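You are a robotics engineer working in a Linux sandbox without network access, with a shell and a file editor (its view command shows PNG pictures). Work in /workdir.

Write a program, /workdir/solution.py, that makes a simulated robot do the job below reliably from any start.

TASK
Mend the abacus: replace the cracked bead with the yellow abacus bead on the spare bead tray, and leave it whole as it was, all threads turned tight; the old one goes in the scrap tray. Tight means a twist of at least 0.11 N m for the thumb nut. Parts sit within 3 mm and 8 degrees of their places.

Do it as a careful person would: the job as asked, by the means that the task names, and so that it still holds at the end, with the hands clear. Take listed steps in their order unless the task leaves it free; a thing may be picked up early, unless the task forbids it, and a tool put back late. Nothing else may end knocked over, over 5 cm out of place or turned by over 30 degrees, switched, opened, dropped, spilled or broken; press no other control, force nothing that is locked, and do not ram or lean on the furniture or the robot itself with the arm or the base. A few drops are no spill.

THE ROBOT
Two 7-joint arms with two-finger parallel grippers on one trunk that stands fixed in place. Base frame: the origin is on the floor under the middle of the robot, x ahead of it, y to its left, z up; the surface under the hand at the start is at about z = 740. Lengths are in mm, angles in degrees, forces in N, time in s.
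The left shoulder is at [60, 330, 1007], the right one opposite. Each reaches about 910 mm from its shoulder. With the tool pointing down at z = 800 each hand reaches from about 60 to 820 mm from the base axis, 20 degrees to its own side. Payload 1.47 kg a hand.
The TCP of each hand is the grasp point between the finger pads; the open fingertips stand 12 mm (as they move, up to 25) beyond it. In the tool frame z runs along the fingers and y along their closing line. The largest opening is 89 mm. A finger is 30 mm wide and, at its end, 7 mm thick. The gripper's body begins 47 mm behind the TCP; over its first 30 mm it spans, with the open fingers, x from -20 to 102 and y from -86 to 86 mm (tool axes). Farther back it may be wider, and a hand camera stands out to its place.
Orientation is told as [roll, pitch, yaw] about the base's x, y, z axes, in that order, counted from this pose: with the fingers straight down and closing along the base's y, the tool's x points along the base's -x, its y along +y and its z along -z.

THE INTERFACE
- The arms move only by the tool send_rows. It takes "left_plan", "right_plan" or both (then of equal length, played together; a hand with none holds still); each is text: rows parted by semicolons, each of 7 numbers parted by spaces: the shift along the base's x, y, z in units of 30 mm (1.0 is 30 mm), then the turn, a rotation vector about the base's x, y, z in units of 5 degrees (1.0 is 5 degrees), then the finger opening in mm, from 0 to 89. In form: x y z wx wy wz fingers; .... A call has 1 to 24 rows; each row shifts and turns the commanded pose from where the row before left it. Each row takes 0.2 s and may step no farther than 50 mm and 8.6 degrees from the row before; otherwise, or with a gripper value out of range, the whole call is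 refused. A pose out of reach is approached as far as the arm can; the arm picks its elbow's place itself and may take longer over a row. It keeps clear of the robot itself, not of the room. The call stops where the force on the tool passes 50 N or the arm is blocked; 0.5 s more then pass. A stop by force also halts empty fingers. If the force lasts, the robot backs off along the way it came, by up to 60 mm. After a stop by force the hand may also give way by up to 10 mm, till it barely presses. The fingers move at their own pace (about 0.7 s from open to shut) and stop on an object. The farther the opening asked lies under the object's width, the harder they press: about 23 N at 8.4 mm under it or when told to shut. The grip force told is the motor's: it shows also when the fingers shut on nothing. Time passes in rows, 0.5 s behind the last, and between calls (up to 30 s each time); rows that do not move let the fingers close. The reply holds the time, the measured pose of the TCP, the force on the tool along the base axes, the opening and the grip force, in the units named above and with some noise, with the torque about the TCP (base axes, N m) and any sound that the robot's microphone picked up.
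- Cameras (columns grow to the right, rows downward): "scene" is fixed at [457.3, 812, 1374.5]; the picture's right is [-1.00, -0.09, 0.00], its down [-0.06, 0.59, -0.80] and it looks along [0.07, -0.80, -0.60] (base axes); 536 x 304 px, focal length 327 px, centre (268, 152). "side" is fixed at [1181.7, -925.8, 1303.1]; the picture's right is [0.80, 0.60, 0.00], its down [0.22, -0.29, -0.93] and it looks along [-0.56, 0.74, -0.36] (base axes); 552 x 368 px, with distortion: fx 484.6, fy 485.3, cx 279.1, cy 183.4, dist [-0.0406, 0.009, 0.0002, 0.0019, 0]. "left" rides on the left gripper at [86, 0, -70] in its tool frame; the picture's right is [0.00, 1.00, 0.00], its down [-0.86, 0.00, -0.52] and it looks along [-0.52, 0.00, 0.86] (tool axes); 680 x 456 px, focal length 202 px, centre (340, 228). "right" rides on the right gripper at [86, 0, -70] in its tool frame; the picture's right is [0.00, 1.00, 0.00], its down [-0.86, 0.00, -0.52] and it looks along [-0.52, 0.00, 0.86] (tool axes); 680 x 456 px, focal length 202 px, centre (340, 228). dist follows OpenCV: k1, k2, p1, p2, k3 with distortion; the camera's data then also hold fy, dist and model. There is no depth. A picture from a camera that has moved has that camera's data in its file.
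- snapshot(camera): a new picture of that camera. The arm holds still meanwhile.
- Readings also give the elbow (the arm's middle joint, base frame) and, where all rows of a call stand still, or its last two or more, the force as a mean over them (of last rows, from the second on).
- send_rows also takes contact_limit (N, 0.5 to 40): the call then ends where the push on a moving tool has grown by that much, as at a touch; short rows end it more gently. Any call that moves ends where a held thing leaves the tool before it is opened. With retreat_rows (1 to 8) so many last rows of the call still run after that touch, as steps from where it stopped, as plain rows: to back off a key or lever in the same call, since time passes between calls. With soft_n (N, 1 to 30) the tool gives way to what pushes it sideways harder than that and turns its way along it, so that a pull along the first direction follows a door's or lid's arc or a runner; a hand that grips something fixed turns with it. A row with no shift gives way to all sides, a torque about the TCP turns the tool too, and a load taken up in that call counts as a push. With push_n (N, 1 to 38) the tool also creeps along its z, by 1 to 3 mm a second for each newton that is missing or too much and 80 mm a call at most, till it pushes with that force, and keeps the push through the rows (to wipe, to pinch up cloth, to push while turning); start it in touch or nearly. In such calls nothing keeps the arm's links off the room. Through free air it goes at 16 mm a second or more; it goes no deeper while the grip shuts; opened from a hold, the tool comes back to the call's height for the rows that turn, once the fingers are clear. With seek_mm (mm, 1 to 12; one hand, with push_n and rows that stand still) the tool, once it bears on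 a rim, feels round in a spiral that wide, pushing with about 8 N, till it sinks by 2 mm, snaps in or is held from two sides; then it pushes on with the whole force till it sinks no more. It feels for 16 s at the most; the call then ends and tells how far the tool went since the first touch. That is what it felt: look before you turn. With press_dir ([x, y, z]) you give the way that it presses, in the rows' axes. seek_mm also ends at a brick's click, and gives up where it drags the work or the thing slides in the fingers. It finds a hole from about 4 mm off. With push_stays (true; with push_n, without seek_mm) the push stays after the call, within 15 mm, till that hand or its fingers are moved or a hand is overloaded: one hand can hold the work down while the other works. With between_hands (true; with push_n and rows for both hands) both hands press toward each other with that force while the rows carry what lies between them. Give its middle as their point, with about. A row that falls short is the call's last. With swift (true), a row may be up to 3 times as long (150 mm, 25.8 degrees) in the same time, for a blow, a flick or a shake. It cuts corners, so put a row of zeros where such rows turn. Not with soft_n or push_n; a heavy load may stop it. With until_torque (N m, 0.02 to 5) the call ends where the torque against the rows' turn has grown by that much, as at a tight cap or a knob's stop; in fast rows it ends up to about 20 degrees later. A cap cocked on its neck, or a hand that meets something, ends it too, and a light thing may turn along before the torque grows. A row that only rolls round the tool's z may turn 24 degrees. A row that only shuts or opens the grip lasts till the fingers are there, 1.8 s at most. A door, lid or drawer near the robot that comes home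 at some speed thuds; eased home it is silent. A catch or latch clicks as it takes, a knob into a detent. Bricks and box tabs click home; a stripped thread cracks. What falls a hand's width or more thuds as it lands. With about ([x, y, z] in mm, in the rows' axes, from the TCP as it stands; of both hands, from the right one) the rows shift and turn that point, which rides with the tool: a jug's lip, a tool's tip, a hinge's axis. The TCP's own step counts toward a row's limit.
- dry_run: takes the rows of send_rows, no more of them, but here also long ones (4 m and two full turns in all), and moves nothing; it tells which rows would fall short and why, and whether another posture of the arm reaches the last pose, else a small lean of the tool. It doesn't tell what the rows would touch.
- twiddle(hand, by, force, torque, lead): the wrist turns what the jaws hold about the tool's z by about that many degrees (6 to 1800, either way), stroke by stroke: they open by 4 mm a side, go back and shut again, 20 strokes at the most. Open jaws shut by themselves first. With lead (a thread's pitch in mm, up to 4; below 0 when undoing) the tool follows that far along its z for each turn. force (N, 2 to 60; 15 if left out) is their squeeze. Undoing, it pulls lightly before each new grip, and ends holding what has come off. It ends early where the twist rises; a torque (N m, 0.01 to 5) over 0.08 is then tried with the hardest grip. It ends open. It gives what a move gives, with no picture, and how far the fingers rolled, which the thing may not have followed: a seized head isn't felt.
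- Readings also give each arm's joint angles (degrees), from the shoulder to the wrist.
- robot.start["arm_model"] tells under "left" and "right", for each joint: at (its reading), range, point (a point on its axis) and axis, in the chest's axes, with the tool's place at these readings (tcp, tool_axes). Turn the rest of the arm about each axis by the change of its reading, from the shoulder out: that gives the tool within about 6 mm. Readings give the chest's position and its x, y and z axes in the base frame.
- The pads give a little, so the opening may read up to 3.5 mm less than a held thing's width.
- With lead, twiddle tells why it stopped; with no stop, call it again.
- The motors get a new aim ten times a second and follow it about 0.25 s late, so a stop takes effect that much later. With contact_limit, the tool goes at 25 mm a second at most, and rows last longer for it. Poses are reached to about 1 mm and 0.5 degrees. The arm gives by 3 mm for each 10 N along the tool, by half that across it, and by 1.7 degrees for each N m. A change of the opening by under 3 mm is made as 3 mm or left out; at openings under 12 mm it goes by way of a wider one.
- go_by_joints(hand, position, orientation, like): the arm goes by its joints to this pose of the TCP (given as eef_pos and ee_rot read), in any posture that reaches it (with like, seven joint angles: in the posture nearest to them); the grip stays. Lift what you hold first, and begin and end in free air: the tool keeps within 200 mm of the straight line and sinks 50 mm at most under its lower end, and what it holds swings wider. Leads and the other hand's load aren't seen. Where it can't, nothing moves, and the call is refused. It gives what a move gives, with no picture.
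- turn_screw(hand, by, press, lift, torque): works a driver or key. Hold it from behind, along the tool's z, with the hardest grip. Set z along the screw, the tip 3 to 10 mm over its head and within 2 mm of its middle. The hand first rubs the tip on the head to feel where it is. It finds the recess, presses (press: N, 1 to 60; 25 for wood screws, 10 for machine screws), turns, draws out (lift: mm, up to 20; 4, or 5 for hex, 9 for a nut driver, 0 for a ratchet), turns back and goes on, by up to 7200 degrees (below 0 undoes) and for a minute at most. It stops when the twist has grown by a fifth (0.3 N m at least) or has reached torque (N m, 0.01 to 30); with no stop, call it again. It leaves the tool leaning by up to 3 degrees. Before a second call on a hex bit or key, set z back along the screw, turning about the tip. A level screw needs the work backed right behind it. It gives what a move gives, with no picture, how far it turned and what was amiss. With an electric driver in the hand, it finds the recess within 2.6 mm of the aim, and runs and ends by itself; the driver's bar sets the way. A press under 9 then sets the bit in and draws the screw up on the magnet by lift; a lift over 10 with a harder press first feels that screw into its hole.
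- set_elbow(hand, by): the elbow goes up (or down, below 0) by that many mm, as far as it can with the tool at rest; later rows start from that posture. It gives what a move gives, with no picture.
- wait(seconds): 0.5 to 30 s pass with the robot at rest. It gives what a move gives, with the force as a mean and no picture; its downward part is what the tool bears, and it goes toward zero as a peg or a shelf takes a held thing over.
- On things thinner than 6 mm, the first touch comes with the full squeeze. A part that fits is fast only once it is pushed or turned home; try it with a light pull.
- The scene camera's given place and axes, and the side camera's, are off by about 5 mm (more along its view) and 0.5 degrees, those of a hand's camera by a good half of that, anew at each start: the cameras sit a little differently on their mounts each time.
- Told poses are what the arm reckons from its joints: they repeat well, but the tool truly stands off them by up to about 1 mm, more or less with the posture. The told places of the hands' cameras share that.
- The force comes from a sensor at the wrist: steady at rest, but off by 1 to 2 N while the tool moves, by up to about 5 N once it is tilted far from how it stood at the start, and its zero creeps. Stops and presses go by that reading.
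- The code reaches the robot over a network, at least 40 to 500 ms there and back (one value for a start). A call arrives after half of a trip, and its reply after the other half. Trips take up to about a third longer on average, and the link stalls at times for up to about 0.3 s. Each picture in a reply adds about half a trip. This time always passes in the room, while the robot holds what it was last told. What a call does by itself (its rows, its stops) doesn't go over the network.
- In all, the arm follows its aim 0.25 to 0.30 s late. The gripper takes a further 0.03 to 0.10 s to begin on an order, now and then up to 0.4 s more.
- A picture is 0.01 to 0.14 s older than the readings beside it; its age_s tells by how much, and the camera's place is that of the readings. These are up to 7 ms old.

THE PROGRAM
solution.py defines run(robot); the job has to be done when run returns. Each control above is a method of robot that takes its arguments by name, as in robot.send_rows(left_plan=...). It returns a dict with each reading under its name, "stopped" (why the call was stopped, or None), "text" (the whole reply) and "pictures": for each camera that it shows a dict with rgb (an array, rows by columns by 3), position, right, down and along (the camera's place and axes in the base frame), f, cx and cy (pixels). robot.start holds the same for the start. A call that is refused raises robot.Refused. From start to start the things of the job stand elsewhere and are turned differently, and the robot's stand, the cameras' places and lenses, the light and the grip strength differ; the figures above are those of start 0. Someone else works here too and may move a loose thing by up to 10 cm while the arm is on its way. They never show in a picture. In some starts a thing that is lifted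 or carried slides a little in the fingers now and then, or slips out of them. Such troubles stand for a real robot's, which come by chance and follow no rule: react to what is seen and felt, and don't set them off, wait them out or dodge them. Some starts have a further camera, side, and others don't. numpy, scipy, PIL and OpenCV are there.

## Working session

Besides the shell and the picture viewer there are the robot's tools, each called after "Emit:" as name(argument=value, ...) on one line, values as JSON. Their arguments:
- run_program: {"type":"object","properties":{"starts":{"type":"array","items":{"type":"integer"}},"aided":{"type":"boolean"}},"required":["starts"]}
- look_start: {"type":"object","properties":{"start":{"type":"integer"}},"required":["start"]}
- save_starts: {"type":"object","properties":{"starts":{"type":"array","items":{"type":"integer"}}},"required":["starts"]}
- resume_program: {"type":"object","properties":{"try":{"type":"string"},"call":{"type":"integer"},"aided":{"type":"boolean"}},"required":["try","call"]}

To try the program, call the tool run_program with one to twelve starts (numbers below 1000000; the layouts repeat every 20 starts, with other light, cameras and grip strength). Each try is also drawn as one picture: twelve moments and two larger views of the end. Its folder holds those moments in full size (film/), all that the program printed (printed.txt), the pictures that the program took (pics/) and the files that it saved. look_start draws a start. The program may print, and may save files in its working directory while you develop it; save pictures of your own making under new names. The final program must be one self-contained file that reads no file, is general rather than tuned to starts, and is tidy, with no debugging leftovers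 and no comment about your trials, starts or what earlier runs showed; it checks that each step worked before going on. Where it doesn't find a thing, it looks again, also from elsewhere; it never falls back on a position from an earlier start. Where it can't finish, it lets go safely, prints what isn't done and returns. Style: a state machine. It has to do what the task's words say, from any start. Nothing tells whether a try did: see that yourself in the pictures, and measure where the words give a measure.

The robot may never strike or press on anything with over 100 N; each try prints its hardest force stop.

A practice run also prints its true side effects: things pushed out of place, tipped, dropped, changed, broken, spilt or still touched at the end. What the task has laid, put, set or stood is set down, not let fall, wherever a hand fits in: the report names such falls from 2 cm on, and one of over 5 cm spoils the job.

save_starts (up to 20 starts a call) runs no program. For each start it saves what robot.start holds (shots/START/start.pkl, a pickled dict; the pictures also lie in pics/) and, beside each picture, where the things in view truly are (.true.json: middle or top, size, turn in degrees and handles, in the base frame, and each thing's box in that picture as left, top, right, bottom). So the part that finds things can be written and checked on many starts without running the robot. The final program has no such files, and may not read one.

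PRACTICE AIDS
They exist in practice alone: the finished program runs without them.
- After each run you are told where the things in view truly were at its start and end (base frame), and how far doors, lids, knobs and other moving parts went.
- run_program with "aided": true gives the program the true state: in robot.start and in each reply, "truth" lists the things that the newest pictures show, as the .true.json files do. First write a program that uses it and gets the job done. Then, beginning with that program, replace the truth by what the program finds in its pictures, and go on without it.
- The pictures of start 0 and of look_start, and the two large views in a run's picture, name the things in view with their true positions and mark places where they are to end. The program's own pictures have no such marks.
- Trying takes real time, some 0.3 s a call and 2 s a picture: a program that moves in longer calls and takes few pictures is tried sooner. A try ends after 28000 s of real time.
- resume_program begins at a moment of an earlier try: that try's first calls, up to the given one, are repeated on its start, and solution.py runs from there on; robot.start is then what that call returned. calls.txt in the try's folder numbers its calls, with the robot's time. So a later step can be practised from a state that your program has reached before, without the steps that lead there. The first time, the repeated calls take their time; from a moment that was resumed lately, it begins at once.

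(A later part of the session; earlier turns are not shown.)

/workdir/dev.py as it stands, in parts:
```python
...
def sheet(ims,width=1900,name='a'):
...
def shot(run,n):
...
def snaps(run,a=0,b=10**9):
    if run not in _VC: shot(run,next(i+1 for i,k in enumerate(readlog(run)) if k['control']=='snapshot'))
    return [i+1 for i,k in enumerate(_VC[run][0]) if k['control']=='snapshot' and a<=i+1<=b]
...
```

Emit:
run_program(starts=[140,141,142,143,144,145,146,147,148,149,150,233])

```text
start 140: the program ran to its end; ended at 748 s after 493 calls; force stops 0; side effects: none; picture: runs/030_start140/film.png
truly, at the start (base frame, mm): abacus base middle [633.0, -12.0, 830.0], turned -112.0 degrees; blue abacus bead middle [652.0, 34.0, 773.0], turned -112.0 degrees; blue abacus bead middle [652.0, 34.0, 791.0], turned -112.0 degrees; blue abacus bead middle [652.0, 34.0, 809.0], turned -112.0 degrees; blue abacus bead middle [652.0, 34.0, 827.0], turned -112.0 degrees; yellow abacus bead middle [633.0, -12.0, 773.0], turned -112.0 degrees; yellow abacus bead middle [633.0, -12.0, 791.0], turned -112.0 degrees; yellow abacus bead middle [633.0, -12.0, 809.0], turned -112.0 degrees; yellow abacus bead middle [624.0, 404.0, 753.0], turned -104.0 degrees; green abacus bead middle [614.0, -58.0, 773.0], turned -112.0 degrees; green abacus bead middle [614.0, -58.0, 791.0], turned -112.0 degrees; green abacus bead middle [614.0, -58.0, 809.0], turned -112.0 degrees; green abacus bead middle [614.0, -58.0, 827.0], turned -112.0 degrees; abacus beam middle [633.0, -12.0, 860.0], turned -112.0 degrees; red abacus bead middle [652.0, 34.0, 875.0], turned -112.0 degrees; red abacus bead middle [633.0, -12.0, 875.0], turned -112.0 degrees
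truly, at the end (base frame, mm): abacus base middle [633.0, -12.0, 830.0], turned -113.0 degrees; blue abacus bead middle [653.0, 34.0, 773.0], turned -113.0 degrees; blue abacus bead middle [653.0, 34.0, 791.0], turned -113.0 degrees; blue abacus bead middle [653.0, 34.0, 809.0], turned -113.0 degrees; blue abacus bead middle [653.0, 34.0, 827.0], turned -113.0 degrees; yellow abacus bead middle [633.0, -12.0, 773.0], turned -113.0 degrees; yellow abacus bead middle [633.0, -12.0, 791.0], turned -113.0 degrees; yellow abacus bead middle [633.0, -12.0, 809.0], turned -113.0 degrees; yellow abacus bead middle [633.0, -13.0, 827.0], turned -129.0 degrees; green abacus bead middle [613.0, -58.0, 773.0], turned -113.0 degrees; green abacus bead middle [613.0, -58.0, 791.0], turned -113.0 degrees; green abacus bead middle [613.0, -58.0, 809.0], turned -113.0 degrees; green abacus bead middle [613.0, -59.0, 827.0], turned -113.0 degrees; abacus beam middle [633.0, -13.0, 860.0], turned -113.0 degrees; red abacus bead middle [652.0, 33.0, 875.0], turned -113.0 degrees; red abacus bead middle [633.0, -13.0, 875.0], turned -113.0 degrees
[493] check:thumb nut The abacus is mended: the spare bead is on, the nut is tight and the cracked bead is in the scrap tray.
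calls 493 clock 748.1 wall 2225

start 141: the program ran to its end; ended at 823 s after 563 calls; force stops 0; side effects: none; picture: runs/030_start141/film.png
truly, at the start (base frame, mm): abacus base middle [586.0, 15.0, 830.0], turned -63.0 degrees; blue abacus bead middle [564.0, 59.0, 773.0], turned -63.0 degrees; blue abacus bead middle [564.0, 59.0, 791.0], turned -63.0 degrees; blue abacus bead middle [564.0, 59.0, 809.0], turned -63.0 degrees; blue abacus bead middle [564.0, 59.0, 827.0], turned -63.0 degrees; yellow abacus bead middle [586.0, 15.0, 773.0], turned -63.0 degrees; yellow abacus bead middle [586.0, 15.0, 791.0], turned -63.0 degrees; yellow abacus bead middle [586.0, 15.0, 809.0], turned -63.0 degrees; yellow abacus bead middle [644.0, 393.0, 753.0], turned -80.0 degrees; green abacus bead middle [609.0, -30.0, 773.0], turned -63.0 degrees; green abacus bead middle [609.0, -30.0, 791.0], turned -63.0 degrees; green abacus bead middle [609.0, -30.0, 809.0], turned -63.0 degrees; green abacus bead middle [609.0, -30.0, 827.0], turned -63.0 degrees; abacus beam middle [586.0, 15.0, 860.0], turned -63.0 degrees; red abacus bead middle [564.0, 59.0, 875.0], turned -63.0 degrees; red abacus bead middle [586.0, 15.0, 875.0], turned -63.0 degrees
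truly, at the end (base frame, mm): abacus base middle [587.0, 13.0, 830.0], turned -66.0 degrees; blue abacus bead middle [567.0, 59.0, 773.0], turned -66.0 degrees; blue abacus bead middle [567.0, 59.0, 791.0], turned -66.0 degrees; blue abacus bead middle [567.0, 59.0, 809.0], turned -66.0 degrees; blue abacus bead middle [567.0, 59.0, 827.0], turned -66.0 degrees; yellow abacus bead middle [587.0, 13.0, 773.0], turned -66.0 degrees; yellow abacus bead middle [587.0, 13.0, 791.0], turned -66.0 degrees; yellow abacus bead middle [587.0, 13.0, 809.0], turned -66.0 degrees; yellow abacus bead middle [587.0, 12.0, 827.0], turned -56.0 degrees; green abacus bead middle [608.0, -33.0, 773.0], turned -66.0 degrees; green abacus bead middle [608.0, -33.0, 791.0], turned -66.0 degrees; green abacus bead middle [608.0, -33.0, 809.0], turned -66.0 degrees; green abacus bead middle [608.0, -33.0, 827.0], turned -66.0 degrees; abacus beam middle [588.0, 13.0, 860.0], turned -66.0 degrees; red abacus bead middle [567.0, 58.0, 875.0], turned -66.0 degrees; red abacus bead middle [587.0, 13.0, 875.0], turned -66.0 degrees
[289] put_on:beam put_on: the beam stopped 66 mm short
[307] put_on:beam put_on: the beam stopped 66 mm short
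[563] check:thumb nut The abacus is mended: the spare bead is on, the nut is tight and the cracked bead is in the scrap tray.
calls 563 clock 823.1 wall 2635

start 142: the program ran to its end; ended at 861 s after 550 calls; force stops 0; side effects: none; picture: runs/030_start142/film.png
truly, at the start (base frame, mm): abacus base middle [570.0, -96.0, 830.0], turned -130.0 degrees; blue abacus bead middle [602.0, -58.0, 773.0], turned -130.0 degrees; blue abacus bead middle [602.0, -58.0, 791.0], turned -130.0 degrees; blue abacus bead middle [602.0, -58.0, 809.0], turned -130.0 degrees; blue abacus bead middle [602.0, -58.0, 827.0], turned -130.0 degrees; yellow abacus bead middle [570.0, -96.0, 773.0], turned -130.0 degrees; yellow abacus bead middle [570.0, -96.0, 791.0], turned -130.0 degrees; yellow abacus bead middle [570.0, -96.0, 809.0], turned -130.0 degrees; yellow abacus bead middle [617.0, 203.0, 753.0], turned -98.0 degrees; green abacus bead middle [537.0, -134.0, 773.0], turned -130.0 degrees; green abacus bead middle [537.0, -134.0, 791.0], turned -130.0 degrees; green abacus bead middle [537.0, -134.0, 809.0], turned -130.0 degrees; green abacus bead middle [537.0, -134.0, 827.0], turned -130.0 degrees; abacus beam middle [570.0, -96.0, 860.0], turned -130.0 degrees; red abacus bead middle [602.0, -58.0, 875.0], turned -130.0 degrees; red abacus bead middle [570.0, -96.0, 875.0], turned -130.0 degrees
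truly, at the end (base frame, mm): abacus base middle [565.0, -93.0, 830.0], turned -132.0 degrees; blue abacus bead middle [599.0, -56.0, 773.0], turned -132.0 degrees; blue abacus bead middle [599.0, -56.0, 791.0], turned -132.0 degrees; blue abacus bead middle [599.0, -56.0, 809.0], turned -132.0 degrees; blue abacus bead middle [599.0, -56.0, 827.0], turned -132.0 degrees; yellow abacus bead middle [565.0, -93.0, 773.0], turned -132.0 degrees; yellow abacus bead middle [565.0, -93.0, 791.0], turned -132.0 degrees; yellow abacus bead middle [565.0, -93.0, 809.0], turned -133.0 degrees; yellow abacus bead middle [565.0, -93.0, 827.0], turned 174.0 degrees; green abacus bead middle [532.0, -130.0, 773.0], turned -132.0 degrees; green abacus bead middle [532.0, -131.0, 791.0], turned -132.0 degrees; green abacus bead middle [532.0, -131.0, 809.0], turned -132.0 degrees; green abacus bead middle [532.0, -130.0, 827.0], turned -132.0 degrees; abacus beam middle [566.0, -93.0, 860.0], turned -132.0 degrees; red abacus bead middle [599.0, -56.0, 875.0], turned -132.0 degrees; red abacus bead middle [566.0, -93.0, 875.0], turned -132.0 degrees
[202] take_off:beam take_off: the part slipped out of the fingers
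[550] check:thumb nut The abacus is mended: the spare bead is on, the nut is tight and the cracked bead is in the scrap tray.
calls 550 clock 861.0 wall 2589

start 143: the program ran to its end; ended at 947 s after 650 calls; force stops 0; side effects: none; picture: runs/030_start143/film.png
truly, at the start (base frame, mm): abacus base middle [720.0, 97.0, 830.0], turned -93.0 degrees; blue abacus bead middle [722.0, 147.0, 773.0], turned -93.0 degrees; blue abacus bead middle [722.0, 147.0, 791.0], turned -93.0 degrees; blue abacus bead middle [722.0, 147.0, 809.0], turned -93.0 degrees; blue abacus bead middle [722.0, 147.0, 827.0], turned -93.0 degrees; yellow abacus bead middle [720.0, 97.0, 773.0], turned -93.0 degrees; yellow abacus bead middle [720.0, 97.0, 791.0], turned -93.0 degrees; yellow abacus bead middle [720.0, 97.0, 809.0], turned -93.0 degrees; yellow abacus bead middle [593.0, 382.0, 753.0], turned -66.0 degrees; green abacus bead middle [717.0, 48.0, 773.0], turned -93.0 degrees; green abacus bead middle [717.0, 48.0, 791.0], turned -93.0 degrees; green abacus bead middle [717.0, 48.0, 809.0], turned -93.0 degrees; green abacus bead middle [717.0, 48.0, 827.0], turned -93.0 degrees; abacus beam middle [720.0, 97.0, 860.0], turned -93.0 degrees; red abacus bead middle [722.0, 147.0, 875.0], turned -93.0 degrees; red abacus bead middle [720.0, 97.0, 875.0], turned -93.0 degrees
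truly, at the end (base frame, mm): abacus base middle [684.0, 114.0, 830.0], turned -93.0 degrees; blue abacus bead middle [687.0, 164.0, 773.0], turned -93.0 degrees; blue abacus bead middle [687.0, 164.0, 791.0], turned -93.0 degrees; blue abacus bead middle [687.0, 164.0, 809.0], turned -93.0 degrees; blue abacus bead middle [687.0, 164.0, 827.0], turned -93.0 degrees; yellow abacus bead middle [684.0, 114.0, 773.0], turned -93.0 degrees; yellow abacus bead middle [684.0, 114.0, 791.0], turned -93.0 degrees; yellow abacus bead middle [684.0, 114.0, 809.0], turned -93.0 degrees; yellow abacus bead middle [684.0, 113.0, 827.0], turned -74.0 degrees; green abacus bead middle [681.0, 64.0, 773.0], turned -93.0 degrees; green abacus bead middle [681.0, 64.0, 791.0], turned -93.0 degrees; green abacus bead middle [681.0, 64.0, 809.0], turned -93.0 degrees; green abacus bead middle [681.0, 64.0, 827.0], turned -93.0 degrees; abacus beam middle [684.0, 113.0, 860.0], turned -93.0 degrees; red abacus bead middle [687.0, 163.0, 875.0], turned -94.0 degrees; red abacus bead middle [684.0, 113.0, 875.0], turned -58.0 degrees
[113] park:top rail park: the part slipped out of the fingers
[397] pick_up:top rail pick_up: the top rail lies out of reach
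[408] pick_up:top rail pick_up: the top rail lies out of reach
[432] put_on:thumb nut put_on: the abacus has moved
[462] find_abacus:thumb nut find_abacus: the abacus is not to be seen
[490] find_abacus:thumb nut find_abacus: the abacus is not to be seen
[522] find_abacus:thumb nut find_abacus: the abacus is not to be seen
[550] find_abacus:thumb nut find_abacus: the abacus is not to be seen
[580] find_abacus:thumb nut find_abacus: the abacus is not to be seen
[612] find_abacus:thumb nut find_abacus: the abacus is not to be seen
[640] find_abacus:thumb nut find_abacus: the abacus is not to be seen
[650] recover:thumb nut Not done: the thumb nut is not in its place; the nut is not tight
calls 650 clock 946.6 wall 2115

start 144: the program ran to its end; ended at 724 s after 484 calls; force stops 0; side effects: none; picture: runs/030_start144/film.png
truly, at the start (base frame, mm): abacus base middle [548.0, 178.0, 830.0], turned -107.0 degrees; blue abacus bead middle [563.0, 226.0, 773.0], turned -107.0 degrees; blue abacus bead middle [563.0, 226.0, 791.0], turned -107.0 degrees; blue abacus bead middle [563.0, 226.0, 809.0], turned -107.0 degrees; blue abacus bead middle [563.0, 226.0, 827.0], turned -107.0 degrees; yellow abacus bead middle [548.0, 178.0, 773.0], turned -107.0 degrees; yellow abacus bead middle [548.0, 178.0, 791.0], turned -107.0 degrees; yellow abacus bead middle [548.0, 178.0, 809.0], turned -107.0 degrees; yellow abacus bead middle [491.0, 375.0, 753.0], turned -90.0 degrees; green abacus bead middle [534.0, 130.0, 773.0], turned -107.0 degrees; green abacus bead middle [534.0, 130.0, 791.0], turned -107.0 degrees; green abacus bead middle [534.0, 130.0, 809.0], turned -107.0 degrees; green abacus bead middle [534.0, 130.0, 827.0],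 turned -107.0 degrees; abacus beam middle [548.0, 178.0, 860.0], turned -107.0 degrees; red abacus bead middle [563.0, 226.0, 875.0], turned -107.0 degrees; red abacus bead middle [548.0, 178.0, 875.0], turned -107.0 degrees
truly, at the end (base frame, mm): abacus base middle [548.0, 178.0, 830.0], turned -107.0 degrees; blue abacus bead middle [563.0, 226.0, 773.0], turned -107.0 degrees; blue abacus bead middle [563.0, 226.0, 791.0], turned -107.0 degrees; blue abacus bead middle [563.0, 226.0, 809.0], turned -107.0 degrees; blue abacus bead middle [563.0, 227.0, 827.0], turned -107.0 degrees; yellow abacus bead middle [548.0, 178.0, 773.0], turned -107.0 degrees; yellow abacus bead middle [548.0, 178.0, 791.0], turned -107.0 degrees; yellow abacus bead middle [548.0, 178.0, 809.0], turned -107.0 degrees; yellow abacus bead middle [548.0, 178.0, 827.0], turned -114.0 degrees; green abacus bead middle [533.0, 130.0, 773.0], turned -107.0 degrees; green abacus bead middle [533.0, 130.0, 791.0], turned -107.0 degrees; green abacus bead middle [533.0, 130.0, 809.0], turned -107.0 degrees; green abacus bead middle [533.0, 130.0, 827.0], turned -106.0 degrees; abacus beam middle [548.0, 178.0, 860.0], turned -107.0 degrees; red abacus bead middle [562.0, 226.0, 875.0], turned -107.0 degrees; red abacus bead middle [548.0, 178.0, 875.0], turned -107.0 degrees
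[484] check:thumb nut The abacus is mended: the spare bead is on, the nut is tight and the cracked bead is in the scrap tray.
calls 484 clock 724.1 wall 2195

start 145: the program ran to its end; ended at 771 s after 496 calls; force stops 0; side effects: none; picture: runs/030_start145/film.png
truly, at the start (base frame, mm): abacus base middle [647.0, 55.0, 830.0], turned -124.0 degrees; blue abacus bead middle [674.0, 96.0, 773.0], turned -124.0 degrees; blue abacus bead middle [674.0, 96.0, 791.0], turned -124.0 degrees; blue abacus bead middle [674.0, 96.0, 809.0], turned -124.0 degrees; blue abacus bead middle [674.0, 96.0, 827.0], turned -124.0 degrees; yellow abacus bead middle [647.0, 55.0, 773.0], turned -124.0 degrees; yellow abacus bead middle [647.0, 55.0, 791.0], turned -124.0 degrees; yellow abacus bead middle [647.0, 55.0, 809.0], turned -124.0 degrees; yellow abacus bead middle [691.0, 388.0, 753.0], turned -120.0 degrees; green abacus bead middle [619.0, 13.0, 773.0], turned -124.0 degrees; green abacus bead middle [619.0, 13.0, 791.0], turned -124.0 degrees; green abacus bead middle [619.0, 13.0, 809.0], turned -124.0 degrees; green abacus bead middle [619.0, 13.0, 827.0], turned -124.0 degrees; abacus beam middle [647.0, 55.0, 860.0], turned -124.0 degrees; red abacus bead middle [674.0, 96.0, 875.0], turned -124.0 degrees; red abacus bead middle [647.0, 55.0, 875.0], turned -124.0 degrees
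truly, at the end (base frame, mm): abacus base middle [646.0, 55.0, 830.0], turned -123.0 degrees; blue abacus bead middle [673.0, 97.0, 773.0], turned -123.0 degrees; blue abacus bead middle [673.0, 97.0, 791.0], turned -123.0 degrees; blue abacus bead middle [673.0, 97.0, 809.0], turned -123.0 degrees; blue abacus bead middle [673.0, 98.0, 827.0], turned -122.0 degrees; yellow abacus bead middle [646.0, 55.0, 773.0], turned -123.0 degrees; yellow abacus bead middle [646.0, 55.0, 791.0], turned -123.0 degrees; yellow abacus bead middle [646.0, 55.0, 809.0], turned -123.0 degrees; yellow abacus bead middle [645.0, 55.0, 827.0], turned -152.0 degrees; green abacus bead middle [618.0, 14.0, 773.0], turned -123.0 degrees; green abacus bead middle [618.0, 14.0, 791.0], turned -123.0 degrees; green abacus bead middle [618.0, 14.0, 809.0], turned -123.0 degrees; green abacus bead middle [618.0, 13.0, 827.0], turned -124.0 degrees; abacus beam middle [645.0, 56.0, 860.0], turned -123.0 degrees; red abacus bead middle [672.0, 97.0, 875.0], turned -123.0 degrees; red abacus bead middle [645.0, 56.0, 875.0], turned -123.0 degrees
[496] check:thumb nut The abacus is mended: the spare bead is on, the nut is tight and the cracked bead is in the scrap tray.
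calls 496 clock 771.0 wall 2143

start 146: the program ran to its end; ended at 712 s after 495 calls; force stops 0; side effects: none; picture: runs/030_start146/film.png
truly, at the start (base frame, mm): abacus base middle [647.0, 189.0, 830.0], turned -110.0 degrees; blue abacus bead middle [664.0, 236.0, 773.0], turned -110.0 degrees; blue abacus bead middle [664.0, 236.0, 791.0], turned -110.0 degrees; blue abacus bead middle [664.0, 236.0, 809.0], turned -110.0 degrees; blue abacus bead middle [664.0, 236.0, 827.0], turned -110.0 degrees; yellow abacus bead middle [647.0, 189.0, 773.0], turned -110.0 degrees; yellow abacus bead middle [647.0, 189.0, 791.0], turned -110.0 degrees; yellow abacus bead middle [647.0, 189.0, 809.0], turned -110.0 degrees; yellow abacus bead middle [624.0, 431.0, 753.0], turned -111.0 degrees; green abacus bead middle [630.0, 142.0, 773.0], turned -110.0 degrees; green abacus bead middle [630.0, 142.0, 791.0], turned -110.0 degrees; green abacus bead middle [630.0, 142.0, 809.0], turned -110.0 degrees; green abacus bead middle [630.0, 142.0, 827.0], turned -110.0 degrees; abacus beam middle [647.0, 189.0, 860.0], turned -110.0 degrees; red abacus bead middle [664.0, 236.0, 875.0], turned -110.0 degrees; red abacus bead middle [647.0, 189.0, 875.0], turned -110.0 degrees
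truly, at the end (base frame, mm): abacus base middle [647.0, 190.0, 830.0], turned -109.0 degrees; blue abacus bead middle [663.0, 237.0, 773.0], turned -109.0 degrees; blue abacus bead middle [663.0, 237.0, 791.0], turned -109.0 degrees; blue abacus bead middle [663.0, 237.0, 809.0], turned -109.0 degrees; blue abacus bead middle [663.0, 238.0, 827.0], turned -110.0 degrees; yellow abacus bead middle [647.0, 190.0, 773.0], turned -109.0 degrees; yellow abacus bead middle [647.0, 190.0, 791.0], turned -109.0 degrees; yellow abacus bead middle [647.0, 190.0, 809.0], turned -109.0 degrees; yellow abacus bead middle [647.0, 189.0, 827.0], turned -156.0 degrees; green abacus bead middle [630.0, 143.0, 773.0], turned -109.0 degrees; green abacus bead middle [630.0, 143.0, 791.0], turned -109.0 degrees; green abacus bead middle [630.0, 143.0, 809.0], turned -109.0 degrees; green abacus bead middle [630.0, 142.0, 827.0], turned -109.0 degrees; abacus beam middle [646.0, 190.0, 860.0], turned -109.0 degrees; red abacus bead middle [663.0, 237.0, 875.0], turned -109.0 degrees; red abacus bead middle [647.0, 190.0, 875.0], turned -109.0 degrees
[495] check:thumb nut The abacus is mended: the spare bead is on, the nut is tight and the cracked bead is in the scrap tray.
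calls 495 clock 712.3 wall 2175

start 147: the program ran to its end; ended at 816 s after 508 calls; force stops 0; side effects: none; picture: runs/030_start147/film.png
truly, at the start (base frame, mm): abacus base middle [545.0, -53.0, 830.0], turned -157.0 degrees; blue abacus bead middle [591.0, -34.0, 773.0], turned -157.0 degrees; blue abacus bead middle [591.0, -34.0, 791.0], turned -157.0 degrees; blue abacus bead middle [591.0, -34.0, 809.0], turned -157.0 degrees; blue abacus bead middle [591.0, -34.0, 827.0], turned -157.0 degrees; yellow abacus bead middle [545.0, -53.0, 773.0], turned -157.0 degrees; yellow abacus bead middle [545.0, -53.0, 791.0], turned -157.0 degrees; yellow abacus bead middle [545.0, -53.0, 809.0], turned -157.0 degrees; yellow abacus bead middle [585.0, 300.0, 753.0], turned -76.0 degrees; green abacus bead middle [498.0, -72.0, 773.0], turned -157.0 degrees; green abacus bead middle [498.0, -72.0, 791.0], turned -157.0 degrees; green abacus bead middle [498.0, -72.0, 809.0], turned -157.0 degrees; green abacus bead middle [498.0, -72.0, 827.0], turned -157.0 degrees; abacus beam middle [545.0, -53.0, 860.0], turned -157.0 degrees; red abacus bead middle [591.0, -34.0, 875.0], turned -157.0 degrees; red abacus bead middle [545.0, -53.0, 875.0], turned -157.0 degrees
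truly, at the end (base frame, mm): abacus base middle [545.0, -53.0, 830.0], turned -158.0 degrees; blue abacus bead middle [591.0, -34.0, 773.0], turned -157.0 degrees; blue abacus bead middle [591.0, -34.0, 791.0], turned -157.0 degrees; blue abacus bead middle [591.0, -34.0, 809.0], turned -157.0 degrees; blue abacus bead middle [591.0, -34.0, 827.0], turned -158.0 degrees; yellow abacus bead middle [545.0, -54.0, 773.0], turned -158.0 degrees; yellow abacus bead middle [545.0, -54.0, 791.0], turned -158.0 degrees; yellow abacus bead middle [545.0, -54.0, 809.0], turned -158.0 degrees; yellow abacus bead middle [544.0, -54.0, 827.0], turned -142.0 degrees; green abacus bead middle [498.0, -73.0, 773.0], turned -157.0 degrees; green abacus bead middle [498.0, -73.0, 791.0], turned -157.0 degrees; green abacus bead middle [498.0, -73.0, 809.0], turned -157.0 degrees; green abacus bead middle [498.0, -73.0, 827.0], turned -158.0 degrees; abacus beam middle [545.0, -53.0, 860.0], turned -158.0 degrees; red abacus bead middle [591.0, -35.0, 875.0], turned -158.0 degrees; red abacus bead middle [545.0, -54.0, 875.0], turned -158.0 degrees
[265] pick_up:beam pick_up: the beam has moved
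[508] check:thumb nut The abacus is mended: the spare bead is on, the nut is tight and the cracked bead is in the scrap tray.
calls 508 clock 815.5 wall 2355

start 148: the program ran to its end; ended at 749 s after 505 calls; force stops 0; side effects: none; picture: runs/030_start148/film.png
truly, at the start (base frame, mm): abacus base middle [573.0, 40.0, 830.0], turned -118.0 degrees; blue abacus bead middle [596.0, 84.0, 773.0], turned -118.0 degrees; blue abacus bead middle [596.0, 84.0, 791.0], turned -118.0 degrees; blue abacus bead middle [596.0, 84.0, 809.0], turned -118.0 degrees; blue abacus bead middle [596.0, 84.0, 827.0], turned -118.0 degrees; yellow abacus bead middle [573.0, 40.0, 773.0], turned -118.0 degrees; yellow abacus bead middle [573.0, 40.0, 791.0], turned -118.0 degrees; yellow abacus bead middle [573.0, 40.0, 809.0], turned -118.0 degrees; yellow abacus bead middle [576.0, 379.0, 753.0], turned -63.0 degrees; green abacus bead middle [549.0, -4.0, 773.0], turned -118.0 degrees; green abacus bead middle [549.0, -4.0, 791.0], turned -118.0 degrees; green abacus bead middle [549.0, -4.0, 809.0], turned -118.0 degrees; green abacus bead middle [549.0, -4.0, 827.0], turned -118.0 degrees; abacus beam middle [573.0, 40.0, 860.0], turned -118.0 degrees; red abacus bead middle [596.0, 84.0, 875.0], turned -118.0 degrees; red abacus bead middle [573.0, 40.0, 875.0], turned -118.0 degrees
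truly, at the end (base frame, mm): abacus base middle [572.0, 40.0, 830.0], turned -118.0 degrees; blue abacus bead middle [596.0, 84.0, 773.0], turned -118.0 degrees; blue abacus bead middle [596.0, 84.0, 791.0], turned -118.0 degrees; blue abacus bead middle [596.0, 84.0, 809.0], turned -118.0 degrees; blue abacus bead middle [596.0, 85.0, 827.0], turned -118.0 degrees; yellow abacus bead middle [572.0, 40.0, 773.0], turned -118.0 degrees; yellow abacus bead middle [572.0, 40.0, 791.0], turned -118.0 degrees; yellow abacus bead middle [572.0, 40.0, 809.0], turned -118.0 degrees; yellow abacus bead middle [572.0, 40.0, 827.0], turned -93.0 degrees; green abacus bead middle [549.0, -4.0, 773.0], turned -118.0 degrees; green abacus bead middle [549.0, -4.0, 791.0], turned -118.0 degrees; green abacus bead middle [549.0, -4.0, 809.0], turned -118.0 degrees; green abacus bead middle [549.0, -5.0, 827.0], turned -116.0 degrees; abacus beam middle [572.0, 40.0, 860.0], turned -118.0 degrees; red abacus bead middle [596.0, 84.0, 875.0], turned -118.0 degrees; red abacus bead middle [572.0, 40.0, 875.0], turned -117.0 degrees
[505] check:thumb nut The abacus is mended: the spare bead is on, the nut is tight and the cracked bead is in the scrap tray.
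calls 505 clock 748.8 wall 2268

start 149: the program ran to its end; ended at 260 s after 200 calls; force stops 0; side effects: none; picture: runs/030_start149/film.png
truly, at the start (base frame, mm): abacus base middle [543.0, 162.0, 830.0], turned -77.0 degrees; blue abacus bead middle [532.0, 211.0, 773.0], turned -77.0 degrees; blue abacus bead middle [532.0, 211.0, 791.0], turned -77.0 degrees; blue abacus bead middle [532.0, 211.0, 809.0], turned -77.0 degrees; blue abacus bead middle [532.0, 211.0, 827.0], turned -77.0 degrees; yellow abacus bead middle [543.0, 162.0, 773.0], turned -77.0 degrees; yellow abacus bead middle [543.0, 162.0, 791.0], turned -77.0 degrees; yellow abacus bead middle [543.0, 162.0, 809.0], turned -77.0 degrees; yellow abacus bead middle [522.0, 423.0, 753.0], turned -52.0 degrees; green abacus bead middle [554.0, 113.0, 773.0], turned -77.0 degrees; green abacus bead middle [554.0, 113.0, 791.0], turned -77.0 degrees; green abacus bead middle [554.0, 113.0, 809.0], turned -77.0 degrees; green abacus bead middle [554.0, 113.0, 827.0], turned -77.0 degrees; abacus beam middle [543.0, 162.0, 860.0], turned -77.0 degrees; red abacus bead middle [532.0, 211.0, 875.0], turned -77.0 degrees; red abacus bead middle [543.0, 162.0, 875.0], turned -77.0 degrees
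truly, at the end (base frame, mm): abacus base middle [543.0, 162.0, 830.0], turned -77.0 degrees; blue abacus bead middle [532.0, 211.0, 773.0], turned -77.0 degrees; blue abacus bead middle [532.0, 211.0, 791.0], turned -77.0 degrees; blue abacus bead middle [532.0, 211.0, 809.0], turned -77.0 degrees; blue abacus bead middle [532.0, 211.0, 827.0], turned -77.0 degrees; yellow abacus bead middle [543.0, 162.0, 773.0], turned -77.0 degrees; yellow abacus bead middle [543.0, 162.0, 791.0], turned -77.0 degrees; yellow abacus bead middle [543.0, 162.0, 809.0], turned -77.0 degrees; yellow abacus bead middle [522.0, 423.0, 753.0], turned -52.0 degrees; green abacus bead middle [554.0, 113.0, 773.0], turned -77.0 degrees; green abacus bead middle [554.0, 113.0, 791.0], turned -77.0 degrees; green abacus bead middle [554.0, 113.0, 809.0], turned -77.0 degrees; green abacus bead middle [554.0, 113.0, 827.0], turned -77.0 degrees; abacus beam middle [543.0, 162.0, 860.0], turned -77.0 degrees; red abacus bead middle [532.0, 211.0, 875.0], turned -77.0 degrees; red abacus bead middle [543.0, 162.0, 875.0], turned -77.0 degrees
[37] find_abacus: find_abacus: the abacus is not to be seen
[61] find_abacus: find_abacus: the abacus is not to be seen
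[91] find_abacus: find_abacus: the abacus is not to be seen
[119] find_abacus: find_abacus: the abacus is not to be seen
[143] find_abacus: find_abacus: the abacus is not to be seen
[172] find_abacus: find_abacus: the abacus is not to be seen
[200] find_abacus: find_abacus: the abacus is not to be seen
[200] recover: Not done: the cracked bead is not in its place; the spare bead is not in its place
calls 200 clock 259.7 wall 320

start 150: the program ran to its end; ended at 869 s after 498 calls; force stops 0; side effects: none; picture: runs/030_start150/film.png
truly, at the start (base frame, mm): abacus base middle [492.0, -8.0, 830.0], turned -101.0 degrees; blue abacus bead middle [502.0, 41.0, 773.0], turned -101.0 degrees; blue abacus bead middle [502.0, 41.0, 791.0], turned -101.0 degrees; blue abacus bead middle [502.0, 41.0, 809.0], turned -101.0 degrees; blue abacus bead middle [502.0, 41.0, 827.0], turned -101.0 degrees; yellow abacus bead middle [492.0, -8.0, 773.0], turned -101.0 degrees; yellow abacus bead middle [492.0, -8.0, 791.0], turned -101.0 degrees; yellow abacus bead middle [492.0, -8.0, 809.0], turned -101.0 degrees; yellow abacus bead middle [487.0, 381.0, 753.0], turned -104.0 degrees; green abacus bead middle [482.0, -57.0, 773.0], turned -101.0 degrees; green abacus bead middle [482.0, -57.0, 791.0], turned -101.0 degrees; green abacus bead middle [482.0, -57.0, 809.0], turned -101.0 degrees; green abacus bead middle [482.0, -57.0, 827.0], turned -101.0 degrees; abacus beam middle [492.0, -8.0, 860.0], turned -101.0 degrees; red abacus bead middle [502.0, 41.0, 875.0], turned -101.0 degrees; red abacus bead middle [492.0, -8.0, 875.0], turned -101.0 degrees
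truly, at the end (base frame, mm): abacus base middle [489.0, -7.0, 830.0], turned -103.0 degrees; blue abacus bead middle [500.0, 41.0, 773.0], turned -103.0 degrees; blue abacus bead middle [500.0, 41.0, 791.0], turned -103.0 degrees; blue abacus bead middle [500.0, 41.0, 809.0], turned -103.0 degrees; blue abacus bead middle [500.0, 42.0, 827.0], turned -104.0 degrees; yellow abacus bead middle [489.0, -7.0, 773.0], turned -103.0 degrees; yellow abacus bead middle [489.0, -7.0, 791.0], turned -103.0 degrees; yellow abacus bead middle [489.0, -7.0, 809.0], turned -103.0 degrees; yellow abacus bead middle [489.0, -7.0, 827.0], turned -119.0 degrees; green abacus bead middle [477.0, -56.0, 773.0], turned -103.0 degrees; green abacus bead middle [477.0, -56.0, 791.0], turned -103.0 degrees; green abacus bead middle [477.0, -56.0, 809.0], turned -103.0 degrees; green abacus bead middle [477.0, -56.0, 827.0], turned -104.0 degrees; abacus beam middle [489.0, -8.0, 860.0], turned -103.0 degrees; red abacus bead middle [500.0, 41.0, 875.0], turned -103.0 degrees; red abacus bead middle [489.0, -8.0, 875.0], turned -104.0 degrees
[498] check:thumb nut The abacus is mended: the spare bead is on, the nut is tight and the cracked bead is in the scrap tray.
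calls 498 clock 868.4 wall 2686

start 233: the program ran to its end; ended at 818 s after 519 calls; force stops 0; side effects: none; picture: runs/030_start233/film.png
truly, at the start (base frame, mm): abacus base middle [627.0, -65.0, 830.0], turned -62.0 degrees; blue abacus bead middle [603.0, -21.0, 773.0], turned -62.0 degrees; blue abacus bead middle [603.0, -21.0, 791.0], turned -62.0 degrees; blue abacus bead middle [603.0, -21.0, 809.0], turned -62.0 degrees; blue abacus bead middle [603.0, -21.0, 827.0], turned -62.0 degrees; yellow abacus bead middle [627.0, -65.0, 773.0], turned -62.0 degrees; yellow abacus bead middle [627.0, -65.0, 791.0], turned -62.0 degrees; yellow abacus bead middle [627.0, -65.0, 809.0], turned -62.0 degrees; yellow abacus bead middle [700.0, 299.0, 753.0], turned -97.0 degrees; green abacus bead middle [650.0, -109.0, 773.0], turned -62.0 degrees; green abacus bead middle [650.0, -109.0, 791.0], turned -62.0 degrees; green abacus bead middle [650.0, -109.0, 809.0], turned -62.0 degrees; green abacus bead middle [650.0, -109.0, 827.0], turned -62.0 degrees; abacus beam middle [627.0, -65.0, 860.0], turned -62.0 degrees; red abacus bead middle [603.0, -21.0, 875.0], turned -62.0 degrees; red abacus bead middle [627.0, -65.0, 875.0], turned -62.0 degrees
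truly, at the end (base frame, mm): abacus base middle [623.0, -67.0, 830.0], turned -62.0 degrees; blue abacus bead middle [600.0, -22.0, 773.0], turned -62.0 degrees; blue abacus bead middle [600.0, -22.0, 791.0], turned -62.0 degrees; blue abacus bead middle [600.0, -22.0, 809.0], turned -62.0 degrees; blue abacus bead middle [600.0, -23.0, 827.0], turned -62.0 degrees; yellow abacus bead middle [623.0, -67.0, 773.0], turned -62.0 degrees; yellow abacus bead middle [623.0, -67.0, 791.0], turned -62.0 degrees; yellow abacus bead middle [623.0, -67.0, 809.0], turned -62.0 degrees; yellow abacus bead middle [623.0, -67.0, 827.0], turned -70.0 degrees; green abacus bead middle [646.0, -111.0, 773.0], turned -62.0 degrees; green abacus bead middle [646.0, -111.0, 791.0], turned -62.0 degrees; green abacus bead middle [646.0, -111.0, 809.0], turned -62.0 degrees; green abacus bead middle [646.0, -111.0, 827.0], turned -62.0 degrees; abacus beam middle [623.0, -66.0, 860.0], turned -62.0 degrees; red abacus bead middle [599.0, -22.0, 875.0], turned -62.0 degrees; red abacus bead middle [622.0, -67.0, 875.0], turned -62.0 degrees
[519] check:thumb nut The abacus is mended: the spare bead is on, the nut is tight and the cracked bead is in the scrap tray.
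calls 519 clock 818.4 wall 2326
```

```bash
cd /workdir; head -40 runs/030_start149/notes.txt | cut -c1-150; echo; awk -F'[][ ]' '$2>=385 && $2<=462' runs/030_start143/notes.txt | grep -v refine | cut -c1-150;  python3 - <<'E'
from dev import *
ims=[]
for run,ns in (('030_start149',snaps('030_start149',0,12)[:3]),('030_start143',snaps('030_start143',424,440)[:3])):
  for n in ns:
    v,b=shot(run,n); im=np.ascontiguousarray(v.raw).copy(); cv2.putText(im,run+' %d'%n,(3,14),0,0.5,(0,0,255),1); ims.append(im)
sheet(ims,2100)
E
```

```text
[0 0s] == find_abacus: None wall 0
[3 9s]    square_up SQUARE [ 26.4  -0.2  -7.6 100.2   0.1  80.1  -0.1]
[35 46s]    square_up SQUARE [ 7.9  3.5 10.6 95.8 -0.8 80.8  0.6]
[37 48s] PRINT find_abacus: the abacus is not to be seen
[37 48s] == recover: left wall 57
[37 48s] == find_abacus: left wall 57
[61 77s] PRINT find_abacus: the abacus is not to be seen
[61 77s] == recover: left wall 93
[61 77s] == find_abacus: left wall 93
[70 87s]    square_up SQUARE [  2.8  -1.   17.2 101.1   0.3  79.4  -0.1]
[91 115s] PRINT find_abacus: the abacus is not to be seen
[91 115s] == recover: left wall 137
[91 115s] == find_abacus: left wall 137
[119 153s] PRINT find_abacus: the abacus is not to be seen
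[119 153s] == recover: left wall 184
[119 153s] == find_abacus: left wall 184
[143 183s] PRINT find_abacus: the abacus is not to be seen
[143 183s] == recover: left wall 221
[143 183s] == find_abacus: left wall 221
[151 192s]    square_up SQUARE [  2.5  -0.5  17.6 100.5   0.3  80.   -0.1]
[172 223s] PRINT find_abacus: the abacus is not to be seen
[172 223s] == recover: left wall 273
[172 223s] == find_abacus: left wall 273
[200 260s] PRINT find_abacus: the abacus is not to be seen
[200 260s] == recover: left wall 320
[200 260s] == give_up: left wall 320
[200 260s] == recover: left wall 320
[200 260s] == recover: left wall 320
[200 260s] PRINT Not done: the cracked bead is not in its place; the spare bead is not in its place

[385 580s]    measure_held [ 0.4 -0.3 26.4] [-0.1 -0.2  0.1] bite 11 s1.00
[385 580s]    measure_abacus True [684.3 113.5 739.8] -3.5 s0.83
[388 583s]    measure_held [ 0.4  0.3 26.9] [ 0.  -0.2  0.1] bite 11 s1.00
[388 583s]    measure_abacus True [683.6 113.3 739.2] -3.5 s0.90
[390 588s]    feel False to [687.  163.6 924.2] at [686.8 163.7 924. ] F[-0.5 -0.4  0.4]
[391 590s]    feel False to [687.  163.6 896.2] at [687.1 163.6 896.3] F[-0.6 -0.5  0.5]
[392 592s]    feel True to [687.  163.6 884.2] at [686.9 163.7 891.3] F[-0.6 -0.4  1.2]
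[392 592s]    lower_onto off -0.8535018149416373 F[-0.6 -0.4  1.2]
[394 595s]    feel False to [686.9 163.7 913.3] at [686.7 163.8 913.2] F[-0.1 -0.2  0.7]
[397 598s]    measure_abacus True [684.6 113.4 739.2] -3.5 s0.88
[397 598s]    height_over_seat ('first red bead', -1.5)
[397 598s] == pick_up:top rail left wall 1634
[397 598s] PRINT pick_up: the top rail lies out of reach
[397 598s] == recover:top rail left wall 1634
[397 598s] == locate:top rail left wall 1634
[399 599s]    measure_abacus True [684.4 113.5 739.5] -3.5 s0.95
[399 599s]    height_over_seat ('top rail', None)
[401 603s]    measure_abacus True [684.9 113.2 739.5] -3.5 s0.90
[401 603s]    height_over_seat ('top rail', None)
[403 606s]    measure_abacus True [684.6 113.1 739.4] -3.5 s0.91
[403 606s]    height_over_seat ('top rail', None)
[405 610s]    measure_abacus True [684.8 113.4 739.5] -3.6 s0.89
[405 610s]    height_over_seat ('top rail', None)
[408 615s] == pick_up:top rail left wall 1653
[408 615s] PRINT pick_up: the top rail lies out of reach
[408 615s] == recover:top rail left wall 1654
[408 615s] == locate:top rail left wall 1654
[410 618s]    measure_abacus True [684.8 113.2 739.3] -3.6 s0.90
[410 618s]    height_over_seat ('top rail', -1.5)
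[410 618s] == pick_up:thumb nut left wall 1657
[418 631s]    feel False to [596.8 -56.2 779.9] at [596.1 -56.  779.8] F[-0.5 -0.3  0.5]
[419 633s]    feel False to [596.8 -56.2 764.9] at [596.2 -56.4 764.4] F[-0.5 -0.3  0.4]
[424 637s]    measure_held [-0.2 -0.6 27.1] [ 0.  -0.1  0. ] bite 23 s0.84
[424 637s] == put_on:thumb nut left wall 1675
[429 648s]    measure_held [-0.2 -0.3 26.4] [-0.  -0.1  0. ] bite 24 s0.82
[429 648s]    measure_abacus True [684.8 113.6 739.7] -3.5 s0.60
[432 651s]    measure_held [-0.3 -0.3 26.2] [-0.1 -0.1  0. ] bite 24 s0.78
[432 651s]    measure_abacus False [684.8 113.6 739.7] -3.5 s0.58
[432 651s] PRINT put_on: the abacus has moved
[432 651s] == recover:thumb nut left wall 1692
[433 653s]    feel False to [684.8 113.8 962. ] at [685.  113.8 962.1] F[-0.1 -0.5  0.3]
[434 654s] == find_abacus:thumb nut left wall 1695
[436 658s]    measure_abacus False [684.8 113.6 739.7] -3.5 s0.54
[440 660s]    measure_abacus False [684.8 113.6 739.7] -3.5 s0.55
[445 669s]    measure_abacus False [684.8 113.6 739.7] -3.5 s0.55
[450 675s]    measure_abacus False [684.8 113.6 739.7] -3.5 s0.54
[455 683s]    measure_abacus False [684.8 113.6 739.7] -3.5 s0.55
[460 692s]    measure_abacus False [684.8 113.6 739.7] -3.5 s0.56
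[462 694s]    measure_abacus False [684.8 113.6 739.7] -3.5 s0.23
[462 694s] PRINT find_abacus: the abacus is not to be seen
[462 694s] == recover:thumb nut left wall 1748
[462 694s] == find_abacus:thumb nut left wall 1748
```

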